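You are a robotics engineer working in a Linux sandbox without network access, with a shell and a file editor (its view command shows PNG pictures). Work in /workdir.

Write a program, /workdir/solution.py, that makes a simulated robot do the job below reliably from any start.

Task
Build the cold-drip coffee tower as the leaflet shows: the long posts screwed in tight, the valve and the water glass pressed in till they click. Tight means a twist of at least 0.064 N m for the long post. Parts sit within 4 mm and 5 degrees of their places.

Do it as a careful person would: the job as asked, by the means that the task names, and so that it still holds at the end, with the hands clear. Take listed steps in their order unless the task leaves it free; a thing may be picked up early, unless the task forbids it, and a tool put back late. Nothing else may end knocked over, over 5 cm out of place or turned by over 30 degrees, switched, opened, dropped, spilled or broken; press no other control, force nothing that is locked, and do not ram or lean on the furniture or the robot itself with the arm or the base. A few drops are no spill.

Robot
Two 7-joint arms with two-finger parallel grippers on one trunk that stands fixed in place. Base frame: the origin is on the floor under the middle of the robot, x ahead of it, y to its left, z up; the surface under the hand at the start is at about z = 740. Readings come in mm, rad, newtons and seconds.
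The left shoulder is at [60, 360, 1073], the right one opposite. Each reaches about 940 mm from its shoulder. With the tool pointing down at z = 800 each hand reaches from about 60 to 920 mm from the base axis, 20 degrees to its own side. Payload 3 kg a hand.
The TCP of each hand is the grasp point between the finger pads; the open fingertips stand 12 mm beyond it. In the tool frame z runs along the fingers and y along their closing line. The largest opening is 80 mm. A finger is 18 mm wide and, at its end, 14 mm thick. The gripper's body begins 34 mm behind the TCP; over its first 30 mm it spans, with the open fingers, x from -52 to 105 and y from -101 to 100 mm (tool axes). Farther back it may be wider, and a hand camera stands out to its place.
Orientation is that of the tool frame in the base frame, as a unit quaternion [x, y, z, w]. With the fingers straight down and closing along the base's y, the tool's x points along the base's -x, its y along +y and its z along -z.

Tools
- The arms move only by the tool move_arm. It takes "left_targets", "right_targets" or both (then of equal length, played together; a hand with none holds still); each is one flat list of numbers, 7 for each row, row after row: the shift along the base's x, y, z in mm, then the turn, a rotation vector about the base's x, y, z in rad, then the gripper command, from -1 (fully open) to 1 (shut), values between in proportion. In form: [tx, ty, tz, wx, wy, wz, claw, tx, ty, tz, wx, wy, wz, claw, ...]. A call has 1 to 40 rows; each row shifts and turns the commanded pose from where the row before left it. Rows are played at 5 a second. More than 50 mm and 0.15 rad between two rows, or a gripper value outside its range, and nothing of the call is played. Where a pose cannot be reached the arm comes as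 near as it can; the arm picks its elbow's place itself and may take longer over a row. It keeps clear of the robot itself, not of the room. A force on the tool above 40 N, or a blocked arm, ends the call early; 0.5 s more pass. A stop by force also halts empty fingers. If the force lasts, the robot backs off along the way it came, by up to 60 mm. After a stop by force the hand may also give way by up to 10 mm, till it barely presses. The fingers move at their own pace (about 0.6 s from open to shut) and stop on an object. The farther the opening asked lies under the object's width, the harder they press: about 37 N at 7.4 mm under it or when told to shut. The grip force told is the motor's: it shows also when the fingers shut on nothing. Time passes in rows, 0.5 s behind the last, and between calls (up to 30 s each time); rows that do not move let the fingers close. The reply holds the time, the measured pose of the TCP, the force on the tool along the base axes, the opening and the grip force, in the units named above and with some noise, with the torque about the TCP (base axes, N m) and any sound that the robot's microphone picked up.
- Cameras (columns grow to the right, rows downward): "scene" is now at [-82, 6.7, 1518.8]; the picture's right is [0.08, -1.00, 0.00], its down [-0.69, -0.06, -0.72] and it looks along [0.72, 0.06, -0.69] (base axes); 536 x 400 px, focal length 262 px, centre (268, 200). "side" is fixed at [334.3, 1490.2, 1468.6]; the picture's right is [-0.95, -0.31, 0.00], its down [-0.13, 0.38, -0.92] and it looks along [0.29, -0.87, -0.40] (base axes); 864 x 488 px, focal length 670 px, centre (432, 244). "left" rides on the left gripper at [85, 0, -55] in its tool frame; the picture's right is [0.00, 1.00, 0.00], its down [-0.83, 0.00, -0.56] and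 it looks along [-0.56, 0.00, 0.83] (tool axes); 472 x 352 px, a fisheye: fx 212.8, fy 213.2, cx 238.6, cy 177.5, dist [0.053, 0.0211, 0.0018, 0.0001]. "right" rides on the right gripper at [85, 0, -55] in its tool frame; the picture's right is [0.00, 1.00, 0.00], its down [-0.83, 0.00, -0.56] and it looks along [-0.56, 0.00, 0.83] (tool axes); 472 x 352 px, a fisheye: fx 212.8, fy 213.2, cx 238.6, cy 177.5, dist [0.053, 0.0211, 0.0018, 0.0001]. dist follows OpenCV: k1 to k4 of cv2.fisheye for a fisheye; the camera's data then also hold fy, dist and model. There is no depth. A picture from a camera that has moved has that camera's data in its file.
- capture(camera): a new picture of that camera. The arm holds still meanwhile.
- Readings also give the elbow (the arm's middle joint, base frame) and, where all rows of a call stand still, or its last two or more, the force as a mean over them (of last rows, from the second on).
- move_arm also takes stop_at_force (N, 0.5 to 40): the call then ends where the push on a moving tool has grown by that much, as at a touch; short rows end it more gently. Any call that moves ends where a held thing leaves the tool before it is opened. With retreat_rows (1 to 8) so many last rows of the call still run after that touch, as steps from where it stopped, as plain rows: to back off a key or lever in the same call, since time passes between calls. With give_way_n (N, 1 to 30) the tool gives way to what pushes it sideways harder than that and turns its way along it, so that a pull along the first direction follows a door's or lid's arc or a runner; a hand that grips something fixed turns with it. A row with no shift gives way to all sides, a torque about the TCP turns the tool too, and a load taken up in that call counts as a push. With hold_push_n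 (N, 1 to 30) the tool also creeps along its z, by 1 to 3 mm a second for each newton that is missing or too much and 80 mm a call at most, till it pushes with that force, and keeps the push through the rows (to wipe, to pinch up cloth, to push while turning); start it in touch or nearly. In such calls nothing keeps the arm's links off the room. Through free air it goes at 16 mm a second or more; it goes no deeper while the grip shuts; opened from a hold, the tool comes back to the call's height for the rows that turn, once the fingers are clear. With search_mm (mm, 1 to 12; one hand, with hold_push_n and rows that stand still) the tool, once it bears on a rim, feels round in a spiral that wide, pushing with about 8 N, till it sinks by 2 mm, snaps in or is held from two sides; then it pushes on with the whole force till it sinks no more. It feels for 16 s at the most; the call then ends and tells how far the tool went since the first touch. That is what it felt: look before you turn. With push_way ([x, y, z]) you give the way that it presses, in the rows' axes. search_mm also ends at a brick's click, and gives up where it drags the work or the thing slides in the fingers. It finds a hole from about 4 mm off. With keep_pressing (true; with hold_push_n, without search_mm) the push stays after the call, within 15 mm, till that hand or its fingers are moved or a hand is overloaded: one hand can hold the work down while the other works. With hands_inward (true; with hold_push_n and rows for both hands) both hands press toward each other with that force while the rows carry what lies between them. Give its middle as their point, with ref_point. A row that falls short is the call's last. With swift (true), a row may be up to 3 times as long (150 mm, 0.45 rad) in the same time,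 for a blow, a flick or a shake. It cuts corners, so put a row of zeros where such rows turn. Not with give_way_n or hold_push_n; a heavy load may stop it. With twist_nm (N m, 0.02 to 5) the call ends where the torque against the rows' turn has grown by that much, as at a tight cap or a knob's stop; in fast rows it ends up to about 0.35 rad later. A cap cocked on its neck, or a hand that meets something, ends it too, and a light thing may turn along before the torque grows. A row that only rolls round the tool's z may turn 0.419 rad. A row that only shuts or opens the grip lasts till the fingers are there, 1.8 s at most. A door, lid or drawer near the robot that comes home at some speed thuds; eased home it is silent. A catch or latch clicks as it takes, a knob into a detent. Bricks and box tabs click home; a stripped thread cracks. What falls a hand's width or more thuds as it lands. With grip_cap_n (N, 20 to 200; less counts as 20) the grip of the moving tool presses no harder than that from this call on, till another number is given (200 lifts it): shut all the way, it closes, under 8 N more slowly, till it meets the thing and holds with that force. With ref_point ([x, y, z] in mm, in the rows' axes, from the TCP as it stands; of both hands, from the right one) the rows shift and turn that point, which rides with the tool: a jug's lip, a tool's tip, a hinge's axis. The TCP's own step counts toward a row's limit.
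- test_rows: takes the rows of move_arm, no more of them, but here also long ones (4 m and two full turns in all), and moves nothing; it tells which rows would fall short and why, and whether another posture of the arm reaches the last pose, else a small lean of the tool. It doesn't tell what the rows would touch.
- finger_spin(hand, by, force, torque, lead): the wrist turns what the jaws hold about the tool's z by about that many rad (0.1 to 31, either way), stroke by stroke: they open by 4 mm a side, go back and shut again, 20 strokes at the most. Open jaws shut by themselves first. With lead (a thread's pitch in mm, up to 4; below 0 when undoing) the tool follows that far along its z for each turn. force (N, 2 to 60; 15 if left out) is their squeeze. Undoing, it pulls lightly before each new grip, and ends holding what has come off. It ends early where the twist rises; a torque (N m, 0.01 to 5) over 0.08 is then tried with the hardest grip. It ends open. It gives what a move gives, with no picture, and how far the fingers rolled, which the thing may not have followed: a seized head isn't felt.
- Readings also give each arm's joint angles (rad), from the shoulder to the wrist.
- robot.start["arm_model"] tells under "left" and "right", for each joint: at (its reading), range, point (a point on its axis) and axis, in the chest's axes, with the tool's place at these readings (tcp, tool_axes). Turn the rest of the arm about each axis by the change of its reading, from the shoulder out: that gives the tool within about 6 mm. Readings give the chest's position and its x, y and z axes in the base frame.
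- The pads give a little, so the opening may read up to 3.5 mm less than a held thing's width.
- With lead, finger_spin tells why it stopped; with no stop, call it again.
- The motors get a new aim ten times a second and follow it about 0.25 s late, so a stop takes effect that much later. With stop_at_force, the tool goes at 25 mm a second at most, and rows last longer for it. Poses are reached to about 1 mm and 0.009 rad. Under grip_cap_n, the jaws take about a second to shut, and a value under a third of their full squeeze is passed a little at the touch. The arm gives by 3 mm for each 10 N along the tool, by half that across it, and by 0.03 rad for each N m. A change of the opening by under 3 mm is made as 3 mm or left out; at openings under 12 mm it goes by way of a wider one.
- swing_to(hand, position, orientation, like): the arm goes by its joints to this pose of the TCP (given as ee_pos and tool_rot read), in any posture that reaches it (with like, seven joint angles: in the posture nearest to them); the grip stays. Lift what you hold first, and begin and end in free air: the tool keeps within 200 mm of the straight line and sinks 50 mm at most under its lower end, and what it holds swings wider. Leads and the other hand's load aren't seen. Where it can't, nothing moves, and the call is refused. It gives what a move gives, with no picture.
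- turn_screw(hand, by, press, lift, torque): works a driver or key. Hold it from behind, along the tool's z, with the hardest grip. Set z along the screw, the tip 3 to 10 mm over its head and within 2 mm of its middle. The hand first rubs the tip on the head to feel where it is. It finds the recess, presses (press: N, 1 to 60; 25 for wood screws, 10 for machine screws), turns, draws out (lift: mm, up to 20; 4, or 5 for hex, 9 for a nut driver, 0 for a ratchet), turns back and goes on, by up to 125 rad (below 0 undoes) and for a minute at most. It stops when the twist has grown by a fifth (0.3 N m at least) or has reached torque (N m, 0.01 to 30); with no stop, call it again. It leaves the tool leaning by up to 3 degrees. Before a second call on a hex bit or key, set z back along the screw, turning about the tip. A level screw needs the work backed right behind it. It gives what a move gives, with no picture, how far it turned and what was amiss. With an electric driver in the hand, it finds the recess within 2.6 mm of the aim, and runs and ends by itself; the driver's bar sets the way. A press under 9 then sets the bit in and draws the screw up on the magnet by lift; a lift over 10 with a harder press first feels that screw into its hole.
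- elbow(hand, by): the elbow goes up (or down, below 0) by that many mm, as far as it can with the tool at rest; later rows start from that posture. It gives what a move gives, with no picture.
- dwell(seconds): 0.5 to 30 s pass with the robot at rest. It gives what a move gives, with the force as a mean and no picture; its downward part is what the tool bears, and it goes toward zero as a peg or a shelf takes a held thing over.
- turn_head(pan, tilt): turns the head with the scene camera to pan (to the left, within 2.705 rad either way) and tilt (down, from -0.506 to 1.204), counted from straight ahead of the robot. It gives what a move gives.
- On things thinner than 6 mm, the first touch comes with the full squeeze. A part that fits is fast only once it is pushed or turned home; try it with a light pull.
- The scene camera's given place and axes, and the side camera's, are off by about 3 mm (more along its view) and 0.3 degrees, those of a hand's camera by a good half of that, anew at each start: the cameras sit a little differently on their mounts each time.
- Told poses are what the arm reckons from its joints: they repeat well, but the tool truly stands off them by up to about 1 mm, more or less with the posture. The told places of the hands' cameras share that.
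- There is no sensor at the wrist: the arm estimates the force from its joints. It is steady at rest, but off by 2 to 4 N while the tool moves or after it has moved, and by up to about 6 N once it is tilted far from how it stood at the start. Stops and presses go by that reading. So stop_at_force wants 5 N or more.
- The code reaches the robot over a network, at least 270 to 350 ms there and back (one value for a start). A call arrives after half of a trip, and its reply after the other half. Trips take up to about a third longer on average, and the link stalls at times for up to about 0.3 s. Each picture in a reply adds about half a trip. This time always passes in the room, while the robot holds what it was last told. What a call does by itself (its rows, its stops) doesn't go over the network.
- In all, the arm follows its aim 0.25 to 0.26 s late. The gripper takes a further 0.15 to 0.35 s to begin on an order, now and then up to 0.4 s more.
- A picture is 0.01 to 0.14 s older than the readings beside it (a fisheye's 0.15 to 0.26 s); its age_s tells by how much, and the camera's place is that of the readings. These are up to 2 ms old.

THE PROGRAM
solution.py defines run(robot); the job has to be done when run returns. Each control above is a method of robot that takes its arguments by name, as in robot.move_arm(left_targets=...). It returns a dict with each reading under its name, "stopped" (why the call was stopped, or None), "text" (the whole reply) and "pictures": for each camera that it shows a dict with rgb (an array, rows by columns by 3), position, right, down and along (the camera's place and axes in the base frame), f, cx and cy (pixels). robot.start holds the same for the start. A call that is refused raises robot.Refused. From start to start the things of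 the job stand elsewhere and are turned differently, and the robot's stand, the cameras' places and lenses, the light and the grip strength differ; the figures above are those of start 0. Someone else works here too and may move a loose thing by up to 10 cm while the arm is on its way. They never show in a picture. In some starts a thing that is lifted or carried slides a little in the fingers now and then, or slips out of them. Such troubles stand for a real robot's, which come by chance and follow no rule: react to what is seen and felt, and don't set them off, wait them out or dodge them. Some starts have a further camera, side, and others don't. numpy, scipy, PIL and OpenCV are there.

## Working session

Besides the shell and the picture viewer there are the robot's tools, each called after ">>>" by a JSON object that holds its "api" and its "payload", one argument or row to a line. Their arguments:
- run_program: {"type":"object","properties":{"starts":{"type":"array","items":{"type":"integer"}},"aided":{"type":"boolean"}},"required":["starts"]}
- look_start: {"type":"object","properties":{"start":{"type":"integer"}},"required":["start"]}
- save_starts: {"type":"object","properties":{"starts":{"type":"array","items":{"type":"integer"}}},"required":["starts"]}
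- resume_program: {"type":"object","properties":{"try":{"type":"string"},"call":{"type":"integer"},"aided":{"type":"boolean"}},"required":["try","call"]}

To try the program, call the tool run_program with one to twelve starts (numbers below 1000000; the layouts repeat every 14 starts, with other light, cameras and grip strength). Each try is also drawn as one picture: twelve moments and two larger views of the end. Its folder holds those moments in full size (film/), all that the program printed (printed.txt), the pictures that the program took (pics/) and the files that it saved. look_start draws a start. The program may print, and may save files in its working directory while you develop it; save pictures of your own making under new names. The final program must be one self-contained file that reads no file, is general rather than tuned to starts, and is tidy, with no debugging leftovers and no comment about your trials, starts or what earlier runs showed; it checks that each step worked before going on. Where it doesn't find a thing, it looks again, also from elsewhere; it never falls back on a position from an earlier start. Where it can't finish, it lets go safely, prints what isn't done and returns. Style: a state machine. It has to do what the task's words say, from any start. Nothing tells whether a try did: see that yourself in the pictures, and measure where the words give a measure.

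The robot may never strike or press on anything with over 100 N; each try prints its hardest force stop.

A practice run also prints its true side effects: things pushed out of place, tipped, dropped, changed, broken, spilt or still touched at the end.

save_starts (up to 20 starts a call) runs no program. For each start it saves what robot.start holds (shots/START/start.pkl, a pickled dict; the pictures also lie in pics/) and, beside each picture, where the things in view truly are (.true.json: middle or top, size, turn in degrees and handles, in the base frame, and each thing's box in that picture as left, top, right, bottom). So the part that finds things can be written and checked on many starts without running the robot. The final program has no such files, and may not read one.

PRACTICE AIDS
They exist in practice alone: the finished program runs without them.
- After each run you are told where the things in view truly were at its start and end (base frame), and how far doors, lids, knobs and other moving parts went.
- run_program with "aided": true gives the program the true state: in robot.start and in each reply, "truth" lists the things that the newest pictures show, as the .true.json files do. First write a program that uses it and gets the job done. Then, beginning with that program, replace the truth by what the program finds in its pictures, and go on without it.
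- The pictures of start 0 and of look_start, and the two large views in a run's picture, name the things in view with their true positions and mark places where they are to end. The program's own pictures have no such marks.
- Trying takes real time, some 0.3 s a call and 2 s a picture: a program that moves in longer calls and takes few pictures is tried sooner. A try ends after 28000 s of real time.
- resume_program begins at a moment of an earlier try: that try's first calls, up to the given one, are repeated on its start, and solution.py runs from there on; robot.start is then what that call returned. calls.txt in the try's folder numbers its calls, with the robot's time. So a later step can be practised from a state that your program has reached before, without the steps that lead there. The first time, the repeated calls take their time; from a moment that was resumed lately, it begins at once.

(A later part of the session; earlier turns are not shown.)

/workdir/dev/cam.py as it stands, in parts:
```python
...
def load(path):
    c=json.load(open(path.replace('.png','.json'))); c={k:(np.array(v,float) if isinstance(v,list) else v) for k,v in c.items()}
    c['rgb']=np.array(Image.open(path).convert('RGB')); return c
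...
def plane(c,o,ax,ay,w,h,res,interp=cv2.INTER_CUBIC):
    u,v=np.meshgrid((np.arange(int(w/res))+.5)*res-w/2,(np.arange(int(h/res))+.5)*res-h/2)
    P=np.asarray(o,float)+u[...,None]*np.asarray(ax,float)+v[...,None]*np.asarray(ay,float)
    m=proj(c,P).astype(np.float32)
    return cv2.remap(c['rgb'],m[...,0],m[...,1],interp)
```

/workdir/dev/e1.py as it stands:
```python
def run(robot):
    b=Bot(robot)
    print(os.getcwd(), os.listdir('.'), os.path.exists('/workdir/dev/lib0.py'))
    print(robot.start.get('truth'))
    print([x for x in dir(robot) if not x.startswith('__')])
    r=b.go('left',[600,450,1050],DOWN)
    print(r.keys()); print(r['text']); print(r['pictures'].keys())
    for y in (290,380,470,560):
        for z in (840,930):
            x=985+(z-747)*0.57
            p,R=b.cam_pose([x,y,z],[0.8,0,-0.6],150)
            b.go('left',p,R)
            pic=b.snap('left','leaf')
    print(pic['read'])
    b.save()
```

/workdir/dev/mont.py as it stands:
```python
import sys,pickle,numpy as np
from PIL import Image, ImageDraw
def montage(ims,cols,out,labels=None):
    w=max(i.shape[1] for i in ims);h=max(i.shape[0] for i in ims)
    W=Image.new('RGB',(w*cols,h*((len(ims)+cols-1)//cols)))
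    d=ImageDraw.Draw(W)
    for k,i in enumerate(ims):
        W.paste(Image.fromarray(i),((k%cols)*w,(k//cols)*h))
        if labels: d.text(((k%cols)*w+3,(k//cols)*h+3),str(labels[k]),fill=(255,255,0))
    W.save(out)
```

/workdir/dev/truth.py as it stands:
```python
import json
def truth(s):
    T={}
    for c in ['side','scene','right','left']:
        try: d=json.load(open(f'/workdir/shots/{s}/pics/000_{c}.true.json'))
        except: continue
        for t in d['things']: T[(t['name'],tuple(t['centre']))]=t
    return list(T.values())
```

View /workdir/start0/pics/000_scene.png

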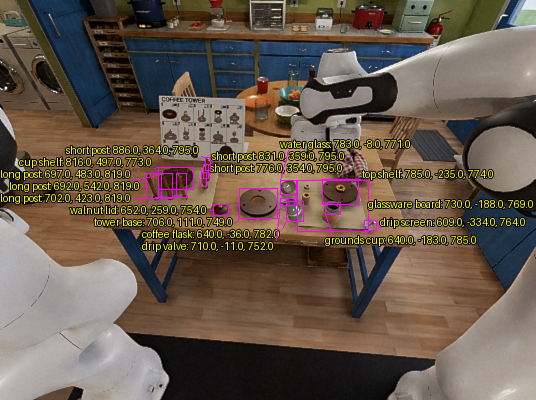

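```bash
cd /workdir && cat dev/e2.py && python3 -c "
import pickle,sys
sys.path.insert(0,'dev')
import numpy as np
from mont import montage
P=pickle.load(open('runs/003_start0/pics.pkl','rb'))
print([(i,p['tag'],p['cam']) for i,p in enumerate(P)])
print(P[0].keys())
for t in P[0]['truth'] or []: print(t)
montage([p['rgb'] for p in P[:12]],4,'v/a.png',[str(i)+p['tag'] for i,p in enumerate(P[:12])])
montage([p['rgb'] for p in P[12:24]],4,'v/b.png',[str(i+12)+p['tag'] for i,p in enumerate(P[12:24])])
"; python3 -c "
import sys; sys.path.insert(0,'dev')
from truth import truth
for t in truth(0): print(t)
"; ls v
```

```text
def run(robot):
    b=Bot(robot)
    def view(h,t,tilt,az,dist,tag):
        # along: tilt from vertical, heading az
        tl=math.radians(tilt); a=math.radians(az)
        along=[math.sin(tl)*math.cos(a),math.sin(tl)*math.sin(a),-math.cos(tl)]
        p,R=b.cam_pose(t,along,dist,right=[-math.sin(a),math.cos(a),0])
        q,Q=b.pose(h)
        top=max(q[2],p[2])
        b.go(h,[p[0],p[1],top],R); b.go(h,p,R)
        b.call('dwell',seconds=0.5)
        b.snap(h,tag); print(tag,np.round(p),b.last[h+'_joint angles'])
    t0=time.time()
    for t,tag in [([640,-36,785],'flask'),([640,-183,790],'cup'),([609,-334,765],'screen'),([785,-235,775],'top'),([760,-90,775],'holders'),([710,-11,752],'valve'),([783,-8,771],'glass'),([706,111,755],'base')]:
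        view('right',t,20,0,165,tag)
        view('right',t,50,30,165,tag)
    view('right',[640,-36,785],80,0,150,'flaskside')
    view('right',[640,-183,790],80,0,150,'cupside')
    view('right',[609,-334,775],80,0,130,'screenside')
    b.go('right',[500,-350,1000],DOWN)
    b.go('left',[550,450,1000],DOWN)
    for t,tag in [([652,259,755],'lid'),([706,111,755],'base')]:
        view('left',t,20,0,165,tag)
        view('left',t,50,-20,165,tag)
    b.go('left',[550,350,1000],DOWN)
    view('left',[816,497,773],20,0,240,'cupshelf')
    view('left',[830,359,800],30,0,200,'short')
    view('left',[697,483,860],60,0,170,'long')
    view('left',[697,483,850],85,0,190,'long')
    print('real',time.time()-t0)
    b.save()
[(0, 'flask', 'right'), (1, 'flask', 'right'), (2, 'cup', 'right'), (3, 'cup', 'right'), (4, 'screen', 'right'), (5, 'screen', 'right'), (6, 'top', 'right'), (7, 'top', 'right'), (8, 'holders', 'right'), (9, 'holders', 'right'), (10, 'valve', 'right'), (11, 'valve', 'right'), (12, 'glass', 'right'), (13, 'glass', 'right'), (14, 'base', 'right'), (15, 'base', 'right'), (16, 'flaskside', 'right'), (17, 'cupside', 'right'), (18, 'screenside', 'right'), (19, 'lid', 'left'), (20, 'lid', 'left'), (21, 'base', 'left'), (22, 'base', 'left'), (23, 'cupshelf', 'left'), (24, 'short', 'left'), (25, 'long', 'left'), (26, 'long', 'left')]
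dict_keys(['position', 'right', 'down', 'along', 'f', 'cx', 'cy', 'fy', 'dist', 'model', 'age_s', 'rgb', 'tag', 'cam', 'truth', 'read'])
{'name': 'tower base', 'centre': [706.0, 111.0, 749.0], 'size': [160.0, 160.0, 18.0], 'yaw': -90.0, 'tilt': 0, 'foot_top_z': [740.0, 758.0]}
{'name': 'cup shelf', 'centre': [816.0, 497.0, 773.0], 'size': [151.0, 152.0, 22.0], 'yaw': -85.0, 'tilt': 0, 'foot_top_z': [762.0, 784.0]}
{'name': 'top shelf', 'centre': [785.0, -235.0, 774.0], 'size': [151.0, 152.0, 24.0], 'yaw': -90.0, 'tilt': 0, 'foot_top_z': [762.0, 786.0]}
{'name': 'short post', 'centre': [776.0, 354.0, 795.0], 'size': [15.0, 15.0, 88.0], 'yaw': -85.0, 'tilt': 0, 'foot_top_z': [751.0, 839.0]}
{'name': 'short post', 'centre': [831.0, 359.0, 795.0], 'size': [15.0, 15.0, 88.0], 'yaw': -85.0, 'tilt': 0, 'foot_top_z': [751.0, 839.0]}
{'name': 'short post', 'centre': [886.0, 364.0, 795.0], 'size': [15.0, 15.0, 88.0], 'yaw': -85.0, 'tilt': 0, 'foot_top_z': [751.0, 839.0]}
{'name': 'coffee flask', 'centre': [640.0, -36.0, 782.0], 'size': [58.0, 58.0, 72.0], 'yaw': 27.0, 'tilt': 18, 'foot_top_z': [736.0, 829.0]}
{'name': 'grounds cup', 'centre': [640.0, -183.0, 785.0], 'size': [59.0, 59.0, 66.0], 'yaw': -90.0, 'tilt': 0, 'foot_top_z': [752.0, 818.0]}
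{'name': 'drip screen', 'centre': [609.0, -334.0, 764.0], 'size': [41.0, 41.0, 34.0], 'yaw': 106.0, 'tilt': 27, 'foot_top_z': [737.0, 790.0]}
{'name': 'walnut lid', 'centre': [652.0, 259.0, 754.0], 'size': [59.0, 59.0, 29.0], 'yaw': 118.0, 'tilt': 0, 'foot_top_z': [740.0, 769.0]}
{'name': 'long post', 'centre': [692.0, 542.0, 819.0], 'size': [15.0, 15.0, 136.0], 'yaw': -85.0, 'tilt': 0, 'foot_top_z': [751.0, 887.0]}
{'name': 'long post', 'centre': [697.0, 483.0, 819.0], 'size': [15.0, 15.0, 136.0], 'yaw': -85.0, 'tilt': 0, 'foot_top_z': [751.0, 887.0]}
{'name': 'long post', 'centre': [702.0, 423.0, 819.0], 'size': [15.0, 15.0, 136.0], 'yaw': -85.0, 'tilt': 0, 'foot_top_z': [751.0, 887.0]}
{'name': 'drip valve', 'centre': [710.0, -11.0, 752.0], 'size': [30.0, 30.0, 56.0], 'yaw': 164.0, 'tilt': 75, 'foot_top_z': [724.0, 779.0]}
{'name': 'water glass', 'centre': [783.0, -8.0, 771.0], 'size': [58.0, 58.0, 79.0], 'yaw': 104.0, 'tilt': 43, 'foot_top_z': [719.0, 824.0]}
{'name': 'glassware board', 'centre': [730.0, -188.0, 769.0], 'size': [270.0, 280.0, 58.0], 'yaw': -90.0, 'tilt': 0, 'foot_top_z': [740.0, 798.0]}
{'name': 'tower base', 'centre': [706.0, 111.0, 749.0], 'size': [160.0, 160.0, 18.0], 'yaw': -90.0, 'tilt': 0, 'foot_top_z': [740.0, 758.0], 'box': [30, 237, 78, 276]}
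{'name': 'cup shelf', 'centre': [816.0, 497.0, 773.0], 'size': [151.0, 152.0, 22.0], 'yaw': -85.0, 'tilt': 0, 'foot_top_z': [762.0, 784.0], 'box': [141, 281, 191, 308]}
{'name': 'top shelf', 'centre': [785.0, -235.0, 774.0], 'size': [151.0, 152.0, 24.0], 'yaw': -90.0, 'tilt': 0, 'foot_top_z': [762.0, 786.0], 'box': [-11, 245, 23, 274]}
{'name': 'short post', 'centre': [776.0, 354.0, 795.0], 'size': [15.0, 15.0, 88.0], 'yaw': -85.0, 'tilt': 0, 'foot_top_z': [751.0, 839.0]}
{'name': 'short post', 'centre': [831.0, 359.0, 795.0], 'size': [15.0, 15.0, 88.0], 'yaw': -85.0, 'tilt': 0, 'foot_top_z': [751.0, 839.0], 'box': [122, 292, 132, 307]}
{'name': 'short post', 'centre': [886.0, 364.0, 795.0], 'size': [15.0, 15.0, 88.0], 'yaw': -85.0, 'tilt': 0, 'foot_top_z': [751.0, 839.0], 'box': [125, 298, 140, 316]}
{'name': 'coffee flask', 'centre': [640.0, -36.0, 782.0], 'size': [58.0, 58.0, 72.0], 'yaw': 27.0, 'tilt': 18, 'foot_top_z': [736.0, 829.0], 'box': [-3, 230, 25, 264]}
{'name': 'grounds cup', 'centre': [640.0, -183.0, 785.0], 'size': [59.0, 59.0, 66.0], 'yaw': -90.0, 'tilt': 0, 'foot_top_z': [752.0, 818.0], 'box': [-25, 237, -8, 254]}
{'name': 'drip screen', 'centre': [609.0, -334.0, 764.0], 'size': [41.0, 41.0, 34.0], 'yaw': 106.0, 'tilt': 27, 'foot_top_z': [737.0, 790.0]}
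{'name': 'walnut lid', 'centre': [652.0, 259.0, 754.0], 'size': [59.0, 59.0, 29.0], 'yaw': 118.0, 'tilt': 0, 'foot_top_z': [740.0, 769.0], 'box': [70, 244, 89, 262]}
{'name': 'long post', 'centre': [692.0, 542.0, 819.0], 'size': [15.0, 15.0, 136.0], 'yaw': -85.0, 'tilt': 0, 'foot_top_z': [751.0, 887.0], 'box': [154, 273, 178, 321]}
{'name': 'long post', 'centre': [697.0, 483.0, 819.0], 'size': [15.0, 15.0, 136.0], 'yaw': -85.0, 'tilt': 0, 'foot_top_z': [751.0, 887.0], 'box': [131, 273, 159, 319]}
{'name': 'long post', 'centre': [702.0, 423.0, 819.0], 'size': [15.0, 15.0, 136.0], 'yaw': -85.0, 'tilt': 0, 'foot_top_z': [751.0, 887.0], 'box': [119, 293, 129, 304]}
{'name': 'drip valve', 'centre': [710.0, -11.0, 752.0], 'size': [30.0, 30.0, 56.0], 'yaw': 164.0, 'tilt': 75, 'foot_top_z': [724.0, 779.0], 'box': [21, 248, 36, 261]}
{'name': 'water glass', 'centre': [783.0, -8.0, 771.0], 'size': [58.0, 58.0, 79.0], 'yaw': 104.0, 'tilt': 43, 'foot_top_z': [719.0, 824.0], 'box': [24, 258, 53, 287]}
{'name': 'glassware board', 'centre': [730.0, -188.0, 769.0], 'size': [270.0, 280.0, 58.0], 'yaw': -90.0, 'tilt': 0, 'foot_top_z': [740.0, 798.0], 'box': [-27, 219, 48, 276]}
a.png
a0.png
a1.png
b.png
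c.png
m0.png
m1.png
```

View /workdir/v/a.png

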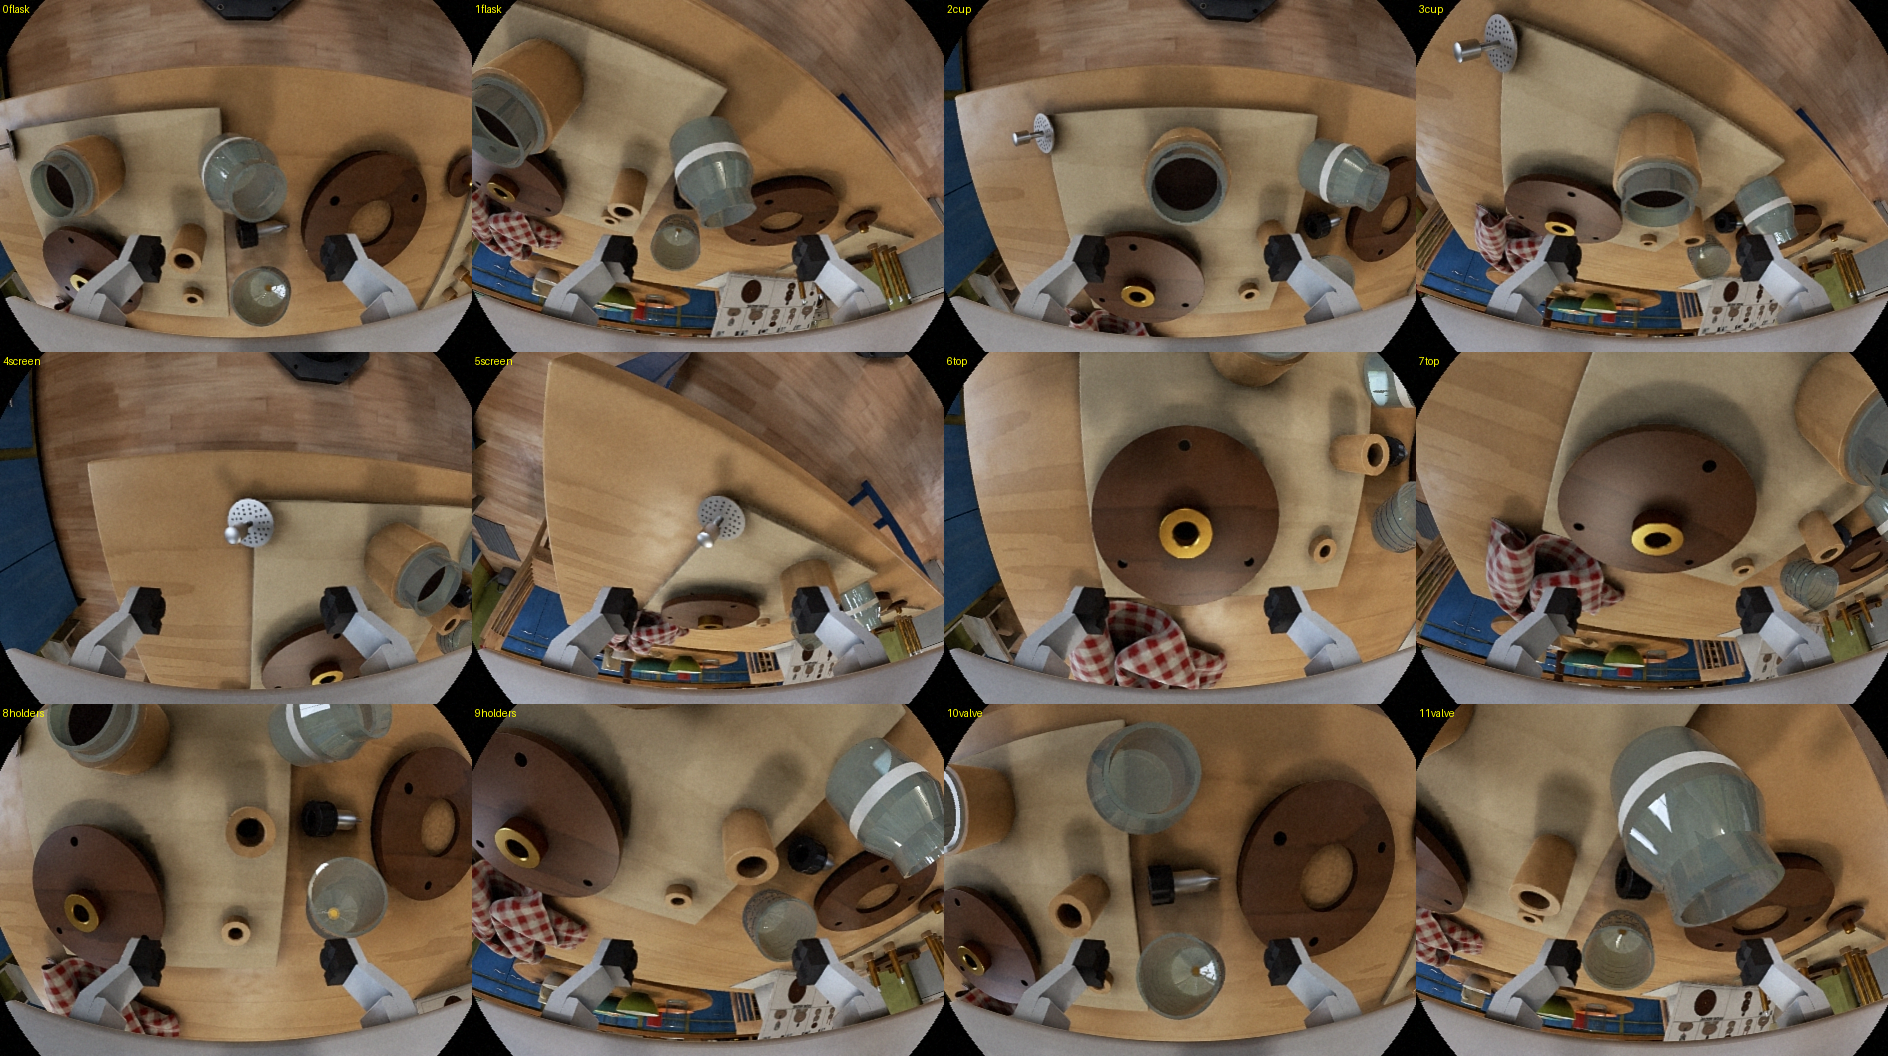

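View /workdir/v/b.png

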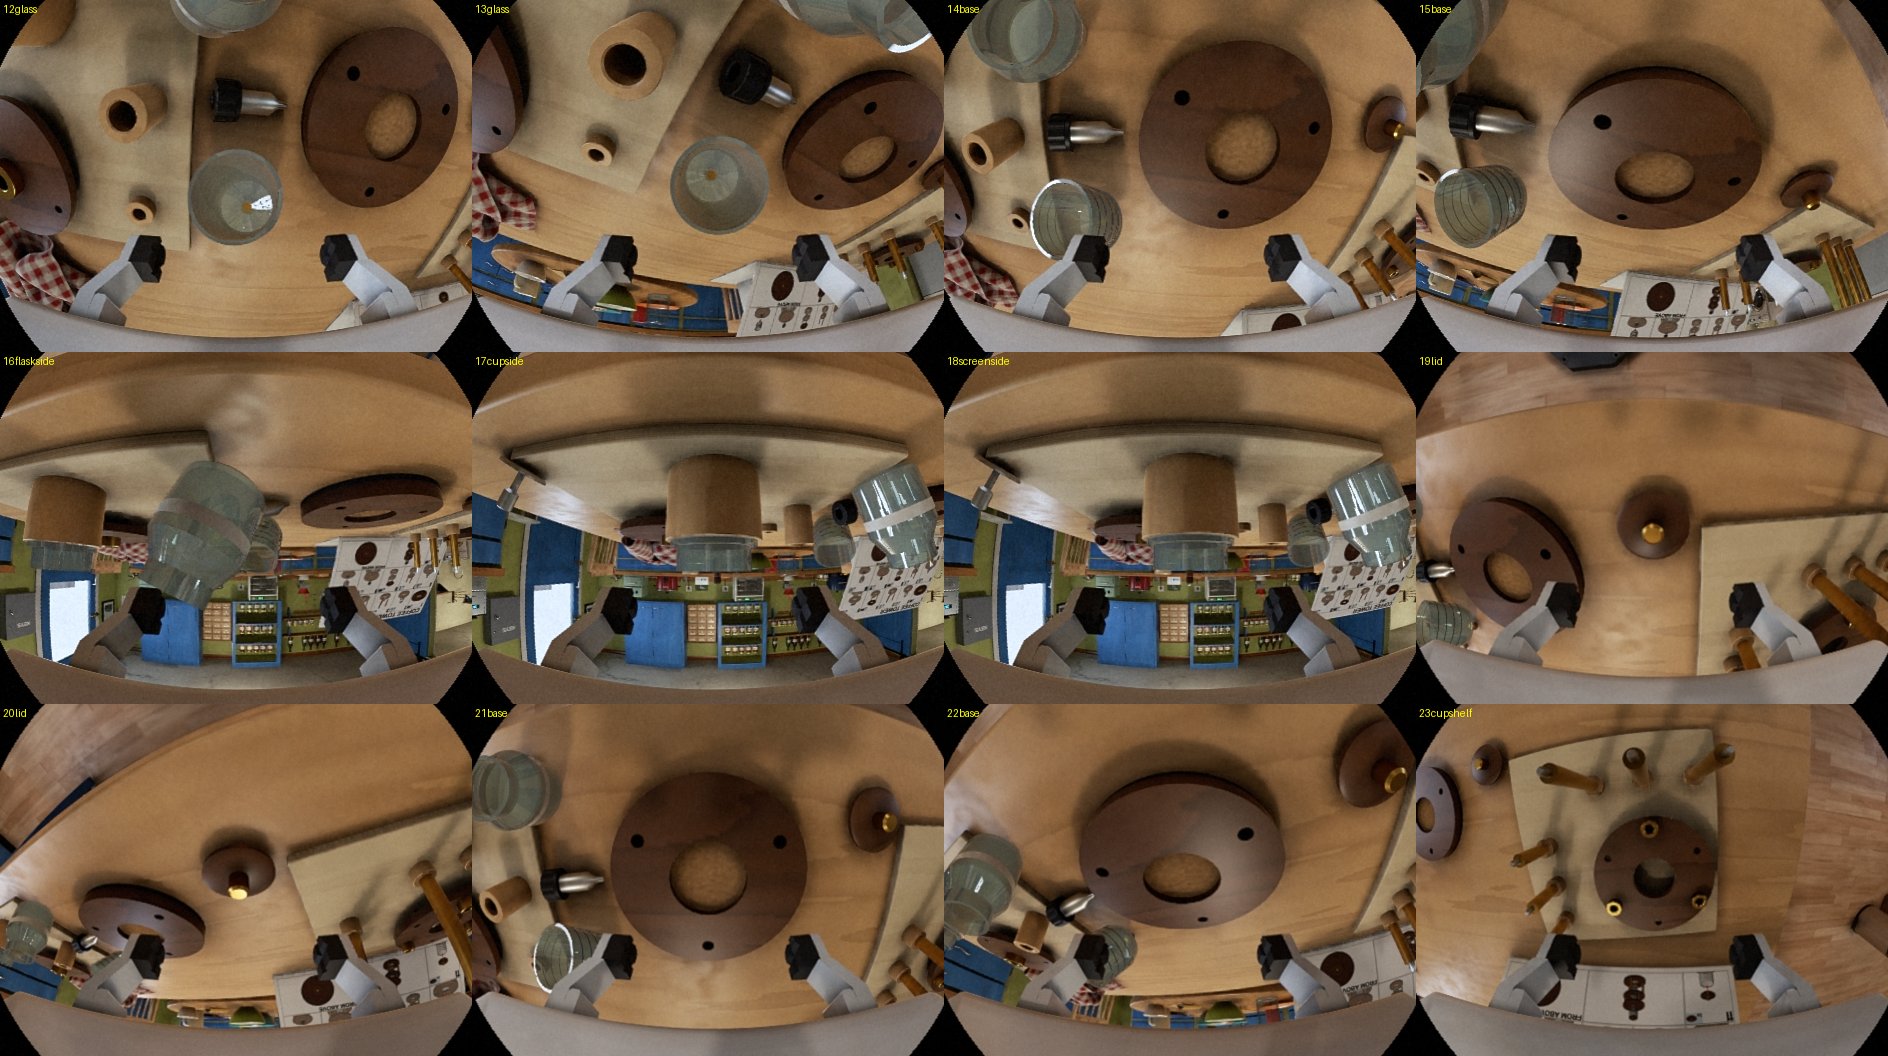

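```bash
cd /workdir && python3 -c "
import sys; sys.path.insert(0,'dev')
from truth import truth
for s in range(14):
    print('--',s)
    for t in sorted(truth(s),key=lambda t:t['name']):
        if 'post' in t['name'] and 'board' not in t['name']: continue
        print('   %-16s'%t['name'],[int(x) for x in t['centre']],int(t['yaw']),t['tilt'],end=';')
    print()
" | sed 's/  */ /g'
```

```text
-- 0
 coffee flask [640, -36, 782] 27 18; cup shelf [816, 497, 773] -85 0; drip screen [609, -334, 764] 106 27; drip valve [710, -11, 752] 164 75; glassware board [730, -188, 769] -90 0; grounds cup [640, -183, 785] -90 0; top shelf [785, -235, 774] -90 0; tower base [706, 111, 749] -90 0; walnut lid [652, 259, 754] 118 0; water glass [783, -8, 771] 104 43;
-- 1
 coffee flask [654, -169, 786] 83 0; cup shelf [768, 442, 773] -85 0; drip screen [592, -339, 767] 87 0; drip valve [774, -62, 752] -172 75; grounds cup [618, -439, 773] 69 0; post board [733, 390, 754] -85 0; top shelf [766, -318, 774] -90 0; tower base [734, 75, 749] -100 0; walnut lid [648, 226, 760] 112 14; water glass [923, -144, 769] -33 90;
-- 2
 coffee flask [722, -136, 782] 94 17; cup shelf [850, 377, 773] -88 0; drip screen [738, -436, 764] -19 26; drip valve [899, -224, 762] -110 75; glassware board [812, -282, 769] -85 0; grounds cup [625, -263, 767] 101 80; top shelf [871, -324, 774] -85 0; tower base [777, 51, 749] -70 0; walnut lid [745, 204, 764] 99 0; water glass [792, -117, 771] 66 43;
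-- 3
 coffee flask [599, -23, 782] 166 16; cup shelf [812, 469, 773] -93 0; drip screen [661, -365, 757] 74 0; drip valve [577, 120, 752] -148 75; glassware board [748, -177, 769] -92 0; grounds cup [620, -234, 783] 85 0; top shelf [802, -226, 774] -92 0; tower base [735, 122, 749] -102 0; walnut lid [889, 264, 760] -26 16; water glass [810, -47, 779] -75 90;
-- 4
 coffee flask [604, -113, 786] 139 0; cup shelf [795, 406, 773] -105 0; drip screen [560, -306, 761] -23 18; drip valve [559, 29, 752] 146 75; glassware board [726, -246, 769] -94 0; grounds cup [636, -235, 785] -94 0; top shelf [777, -297, 774] -94 0; tower base [728, 60, 749] -72 0; walnut lid [756, 210, 760] -10 17; water glass [906, -176, 769] -87 90;
-- 5
 coffee flask [697, -160, 786] -97 0; cup shelf [800, 376, 773] -89 0; drip screen [643, -333, 767] -74 0; drip valve [828, -235, 762] 56 75; grounds cup [687, -273, 785] -110 0; post board [761, 327, 754] -89 0; top shelf [805, -372, 774] -110 0; tower base [706, 3, 749] -67 0; walnut lid [602, 164, 754] -115 0; water glass [897, -151, 771] -32 43;
-- 6
 coffee flask [582, 2, 776] -103 0; cup shelf [794, 425, 773] -91 0; drip screen [686, -294, 767] -159 0; drip valve [623, -81, 754] 173 87; grounds cup [659, -230, 785] -82 0; post board [753, 377, 754] -91 0; top shelf [810, -261, 774] -82 0; tower base [739, 76, 749] -83 0; walnut lid [624, 223, 760] -40 14; water glass [780, -134, 779] 25 90;
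-- 7
 coffee flask [627, -137, 782] -22 17; cup shelf [802, 433, 773] -86 0; drip screen [612, -209, 757] 160 0; drip valve [594, 56, 752] 136 75; grounds cup [661, -403, 773] 23 0; post board [766, 381, 754] -86 0; top shelf [821, -306, 774] -97 0; tower base [728, 77, 749] -80 0; walnut lid [887, 237, 760] -164 16; water glass [911, 77, 769] -116 90;
-- 8
 coffee flask [672, -202, 786] -34 0; cup shelf [803, 386, 773] -90 0; drip screen [615, -343, 767] -99 0; drip valve [616, -106, 752] 36 75; grounds cup [676, -290, 785] -102 0; post board [763, 337, 754] -90 0; top shelf [806, -372, 774] -102 0; tower base [737, -3, 749] -90 0; walnut lid [630, 232, 764] -141 0; water glass [915, -232, 779] -163 90;
-- 9
 coffee flask [660, -149, 786] -91 0; cup shelf [797, 415, 773] -92 0; drip screen [637, -376, 763] -22 24; drip valve [561, -35, 752] -166 75; glassware board [771, -239, 769] -82 0; grounds cup [577, -289, 766] 82 80; top shelf [832, -278, 774] -82 0; tower base [746, 101, 749] -72 0; walnut lid [591, 211, 754] 118 0; water glass [873, -113, 779] 11 90;
-- 10
 coffee flask [903, -154, 786] -131 0; cup shelf [759, 438, 773] -88 0; drip screen [603, -379, 762] -140 16; drip valve [812, -174, 762] 30 75; glassware board [769, -258, 769] -93 0; grounds cup [571, -225, 766] 92 80; top shelf [822, -308, 774] -93 0; tower base [690, 67, 749] -97 0; walnut lid [592, 202, 754] -92 0; water glass [639, -84, 769] 170 90;
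-- 11
 coffee flask [591, -180, 779] -112 8; cup shelf [805, 375, 773] -88 0; drip screen [680, -492, 757] 166 0; drip valve [707, -120, 751] -57 75; glassware board [755, -311, 769] -76 0; grounds cup [676, -410, 783] -87 0; top shelf [820, -343, 774] -76 0; tower base [734, -13, 749] -74 0; walnut lid [720, 166, 759] 101 14; water glass [862, -202, 778] -36 92;
-- 12
 coffee flask [646, -131, 786] 31 0; cup shelf [799, 421, 773] -91 0; drip screen [635, -389, 762] 85 20; drip valve [776, -80, 752] -68 75; glassware board [740, -245, 769] -94 0; grounds cup [650, -235, 785] -94 0; top shelf [792, -297, 774] -94 0; tower base [746, 50, 749] -109 0; walnut lid [620, 264, 764] -3 0; water glass [886, -136, 778] -112 94;
-- 13
 coffee flask [632, -131, 786] -68 0; cup shelf [810, 426, 773] -92 0; drip screen [720, -401, 757] 74 0; drip valve [698, -71, 751] -78 76; glassware board [762, -226, 769] -92 0; grounds cup [676, -314, 783] -100 0; top shelf [815, -276, 774] -92 0; tower base [778, 92, 749] -110 0; walnut lid [635, 297, 764] -180 0; water glass [852, -9, 769] -87 90;
```

```bash
cd /workdir && cat > dev/prof.py <<'E'
import pickle,sys,numpy as np,cv2
sys.path.insert(0,'/workdir/dev')
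from cam import *
from mont import montage
def unit(v): v=np.array(v,float); return v/np.linalg.norm(v)
def tr(p,name):
    L=[t for t in p['truth'] if t['name']==name]
    return L
def side(p,c,a,W=90,H=100,res=0.2,gain=1.3):
    c=np.array(c,float); a=unit(a); v=c-p['position']; x=unit(np.cross(v,a))
    im=plane(p,c,x,-a,W,H,res); im=np.clip(im*gain,0,255).astype(np.uint8).copy()
    h,w=im.shape[:2]
    for k in range(-200,200,10):
        u=int(round(w/2+k/res)); vv=int(round(h/2-k/res))
        for j in range(-200,200,10):
            cv2.circle(im,(u,int(round(h/2-j/res))),1,(255,0,255) if k and j else (0,255,255),-1)
    cv2.putText(im,'view %.0f deg d=%.0f'%(np.degrees(np.arccos(unit(v)@-a)),np.linalg.norm(v)),(3,h-5),0,0.45,(255,255,0))
    return im
E
python3 -c "
import sys; sys.path.insert(0,'dev')
from prof import *
for r in ['008_start1','008_start10','008_start9','008_start6']:
    P=pickle.load(open('runs/%s/pics.pkl'%r,'rb'))
    for i,p in enumerate(P):
        t=[t for t in p['truth'] if p['tag'].split()[-1] in t['name'] and 'shelf' not in t['name'] and 'board' not in t['name']]
        if i%5==2: print(r,i,p['tag'],p['cam'],np.round(p['position']),np.round(p['along'],2),[(x['centre'],x['yaw'],x['tilt']) for x in t])
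"; cat dev/e6.py
```

```text
008_start1 2 grounds cup right [ 603. -438.  933.] [ 0.34 -0.   -0.94] [([663.0, -488.0, 773.0], 13.0, 180)]
008_start1 7 drip screen right [ 583. -338.  887.] [ 0.34 -0.   -0.94] [([592.0, -339.0, 767.0], 87.0, 0)]
008_start1 12 coffee flask right [ 640. -168.  945.] [ 0.34  0.   -0.94] [([654.0, -169.0, 786.0], 83.0, 0)]
008_start10 2 water glass right [626. -84. 929.] [ 0.34 -0.   -0.94] [([639.0, -84.0, 769.0], 170.0, 90)]
008_start10 7 grounds cup right [ 558. -226.  926.] [ 0.34  0.   -0.94] [([571.0, -225.0, 766.0], 92.0, 80)]
008_start10 12 walnut lid left [582. 202. 874.] [ 0.34 -0.   -0.94] [([592.0, 202.0, 754.0], -92.0, 0)]
008_start9 2 drip valve right [552. -35. 872.] [ 0.34 -0.   -0.94] [([561.0, -35.0, 752.0], -166.0, 75)]
008_start9 7 grounds cup right [ 563. -289.  926.] [ 0.34 -0.   -0.94] [([577.0, -289.0, 766.0], 82.0, 80)]
008_start9 12 walnut lid left [581. 212. 876.] [ 0.34 -0.01 -0.94] [([591.0, 211.0, 754.0], 118.0, 0)]
008_start6 2 coffee flask right [568.   2. 936.] [ 0.34  0.01 -0.94] [([615.0, 45.0, 776.0], -106.0, 0)]
008_start6 7 drip valve right [612. -82. 874.] [ 0.35  0.   -0.94] [([623.0, -81.0, 754.0], 173.0, 87)]
def run(robot):
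    b=setup(robot)
    T={t['name']:np.array(t['centre']) for t in robot.start['truth']}
    def view(h,name,el,az,dist,roll=0):
        t=T[name]; e=math.radians(el); a=math.radians(az)
        d=np.array([math.cos(e)*math.cos(a),math.cos(e)*math.sin(a),-math.sin(e)])
        e2=math.radians(max(min(el,70),16))
        al=np.array([math.cos(e2)*math.cos(a),math.cos(e2)*math.sin(a),-math.sin(e2)])
        p,R=b.cam_pose(t-d*dist+al*dist,al,dist,right=[-math.sin(a),math.cos(a),0])
        q,Q=b.pose(h)
        b.go(h,[q[0],q[1],max(q[2],930)],Q)
        if not swing(b,h,[p[0],p[1],max(p[2],930)],R): return
        b.go(h,p,R); b.call('dwell',seconds=0.5); b.snap(h,name)
    bx=T['tower base'][0]
    b.go2([450,400,1020],DOWN,[500,-360,1020],DOWN)
    if bx==734: todo=[('right','grounds cup'),('right','drip screen'),('right','coffee flask')]
    elif bx==690: todo=[('right','water glass'),('right','grounds cup'),('left','walnut lid')]
    elif bx==746: todo=[('right','drip valve'),('right','grounds cup'),('left','walnut lid')]
    else: todo=[('right','coffee flask'),('right','drip valve'),('right','water glass')]
    for h,n in todo:
        small=n in('drip screen','drip valve','walnut lid')
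        s=1 if h=='right' else -1
        far=n=='water glass' and bx!=690
        if h=='left': 
            q,Q=b.pose('right'); b.go('right',[q[0],q[1],950],Q); swing(b,'right',[450,-400,1000],DOWN)
        for el,az,dist in ([(60,0,170),(85,0,170),(70,50*s,170),(70,-50*s,170)] if far else [(8,20*s,135 if small else 165),(30,0,135 if small else 165),(85,0,120 if small else 160),(60,70*s,135 if small else 165),(60,-70*s,135 if small else 165)]):
            view(h,n,el,az,dist)
    b.save()
```

```bash
cd /workdir && python3 -c "
import sys; sys.path.insert(0,'dev')
from prof import *
L=lambda r:pickle.load(open('runs/%s/pics.pkl'%r,'rb'))
A,B,C,D=L('008_start1'),L('008_start10'),L('008_start9'),L('008_start6')
c=lambda p,n:tr(p,n)[0]['centre']
ims=[side(A[0],c(A[0],'grounds cup'),[0,0,-1]),side(A[5],c(A[5],'drip screen'),[0,0,1]),side(A[10],c(A[10],'coffee flask'),[0,0,1]),side(B[10],c(B[10],'walnut lid'),[0,0,1])]
montage(ims,4,'v/a.png')
montage([B[2]['rgb'],B[7]['rgb'],C[2]['rgb'],D[7]['rgb'],C[7]['rgb'],B[0]['rgb'],C[0]['rgb'],C[3]['rgb']],4,'v/b.png')
"
```

```text
(no output)
```

View /workdir/v/a.png

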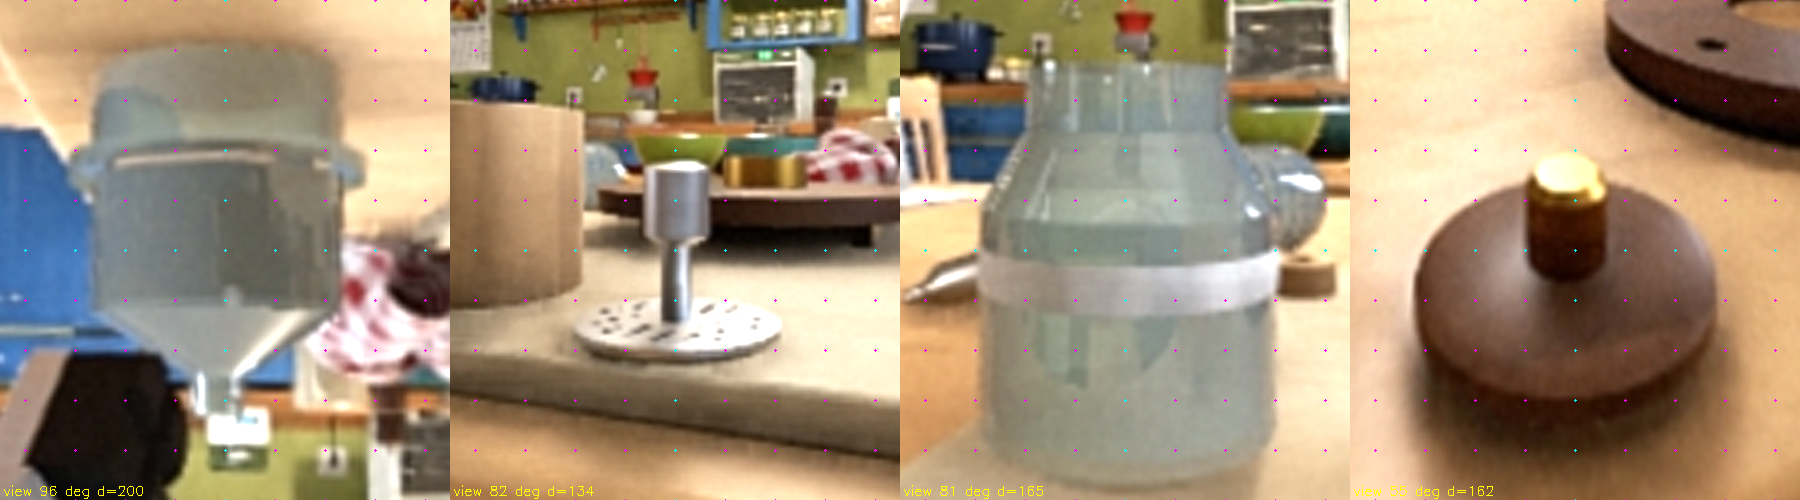

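View /workdir/v/b.png

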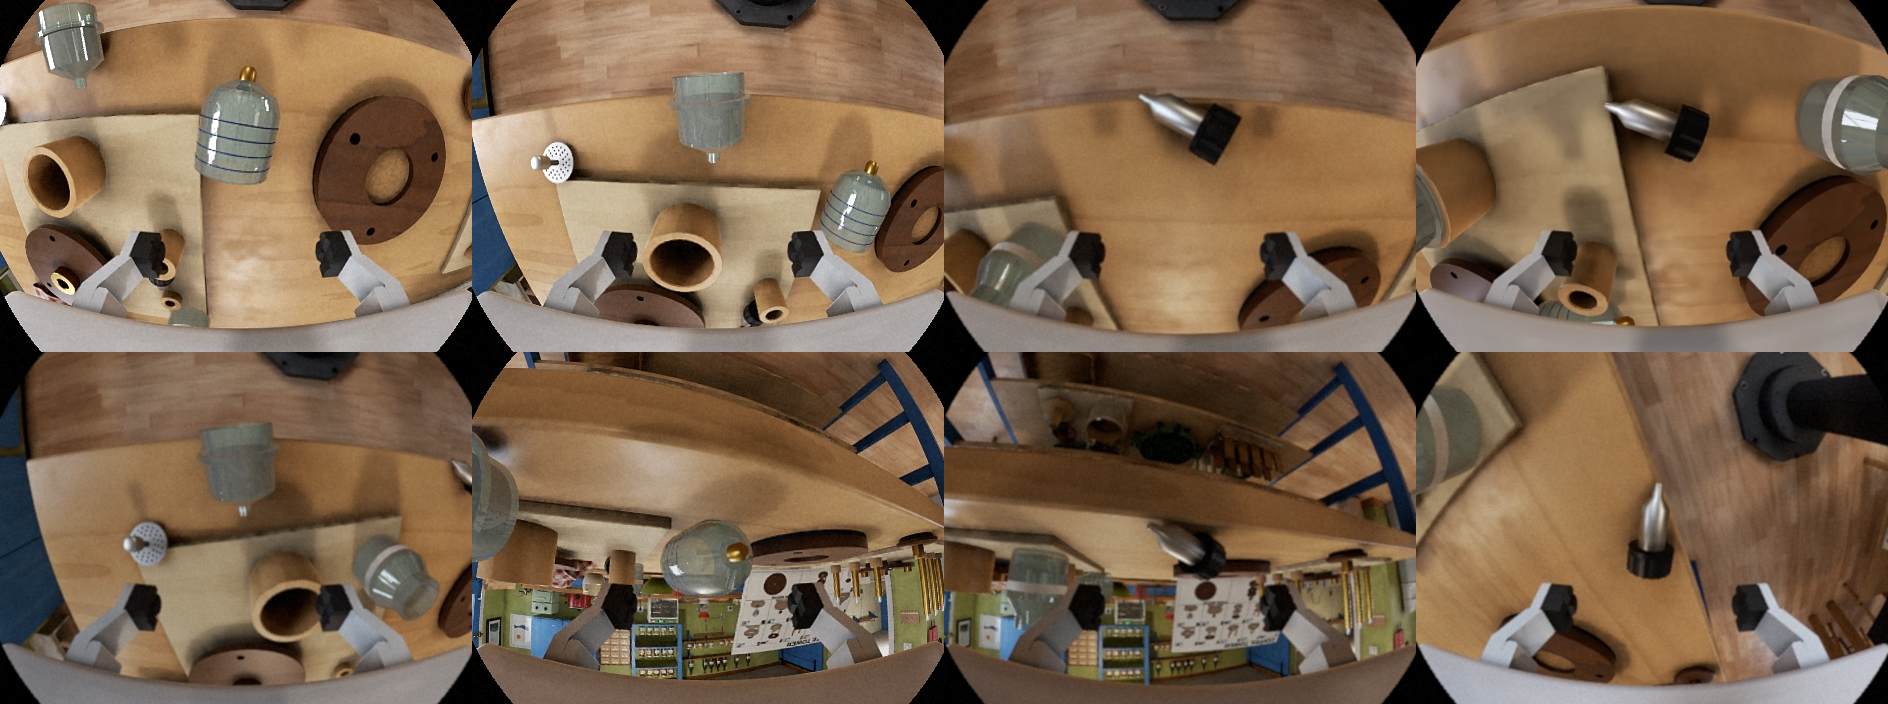

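```bash
cd /workdir && python3 -c "
import sys; sys.path.insert(0,'dev')
from prof import *
L=lambda r:pickle.load(open('runs/%s/pics.pkl'%r,'rb'))
S=[L('006_start%d'%s) for s in range(12)]
montage([S[s][6]['rgb'] for s in range(12)],4,'v/a.png',list(range(12)))
montage([S[s][3]['rgb'] for s in range(12)],4,'v/b.png',list(range(12)))
"
```

```text
(no output)
```

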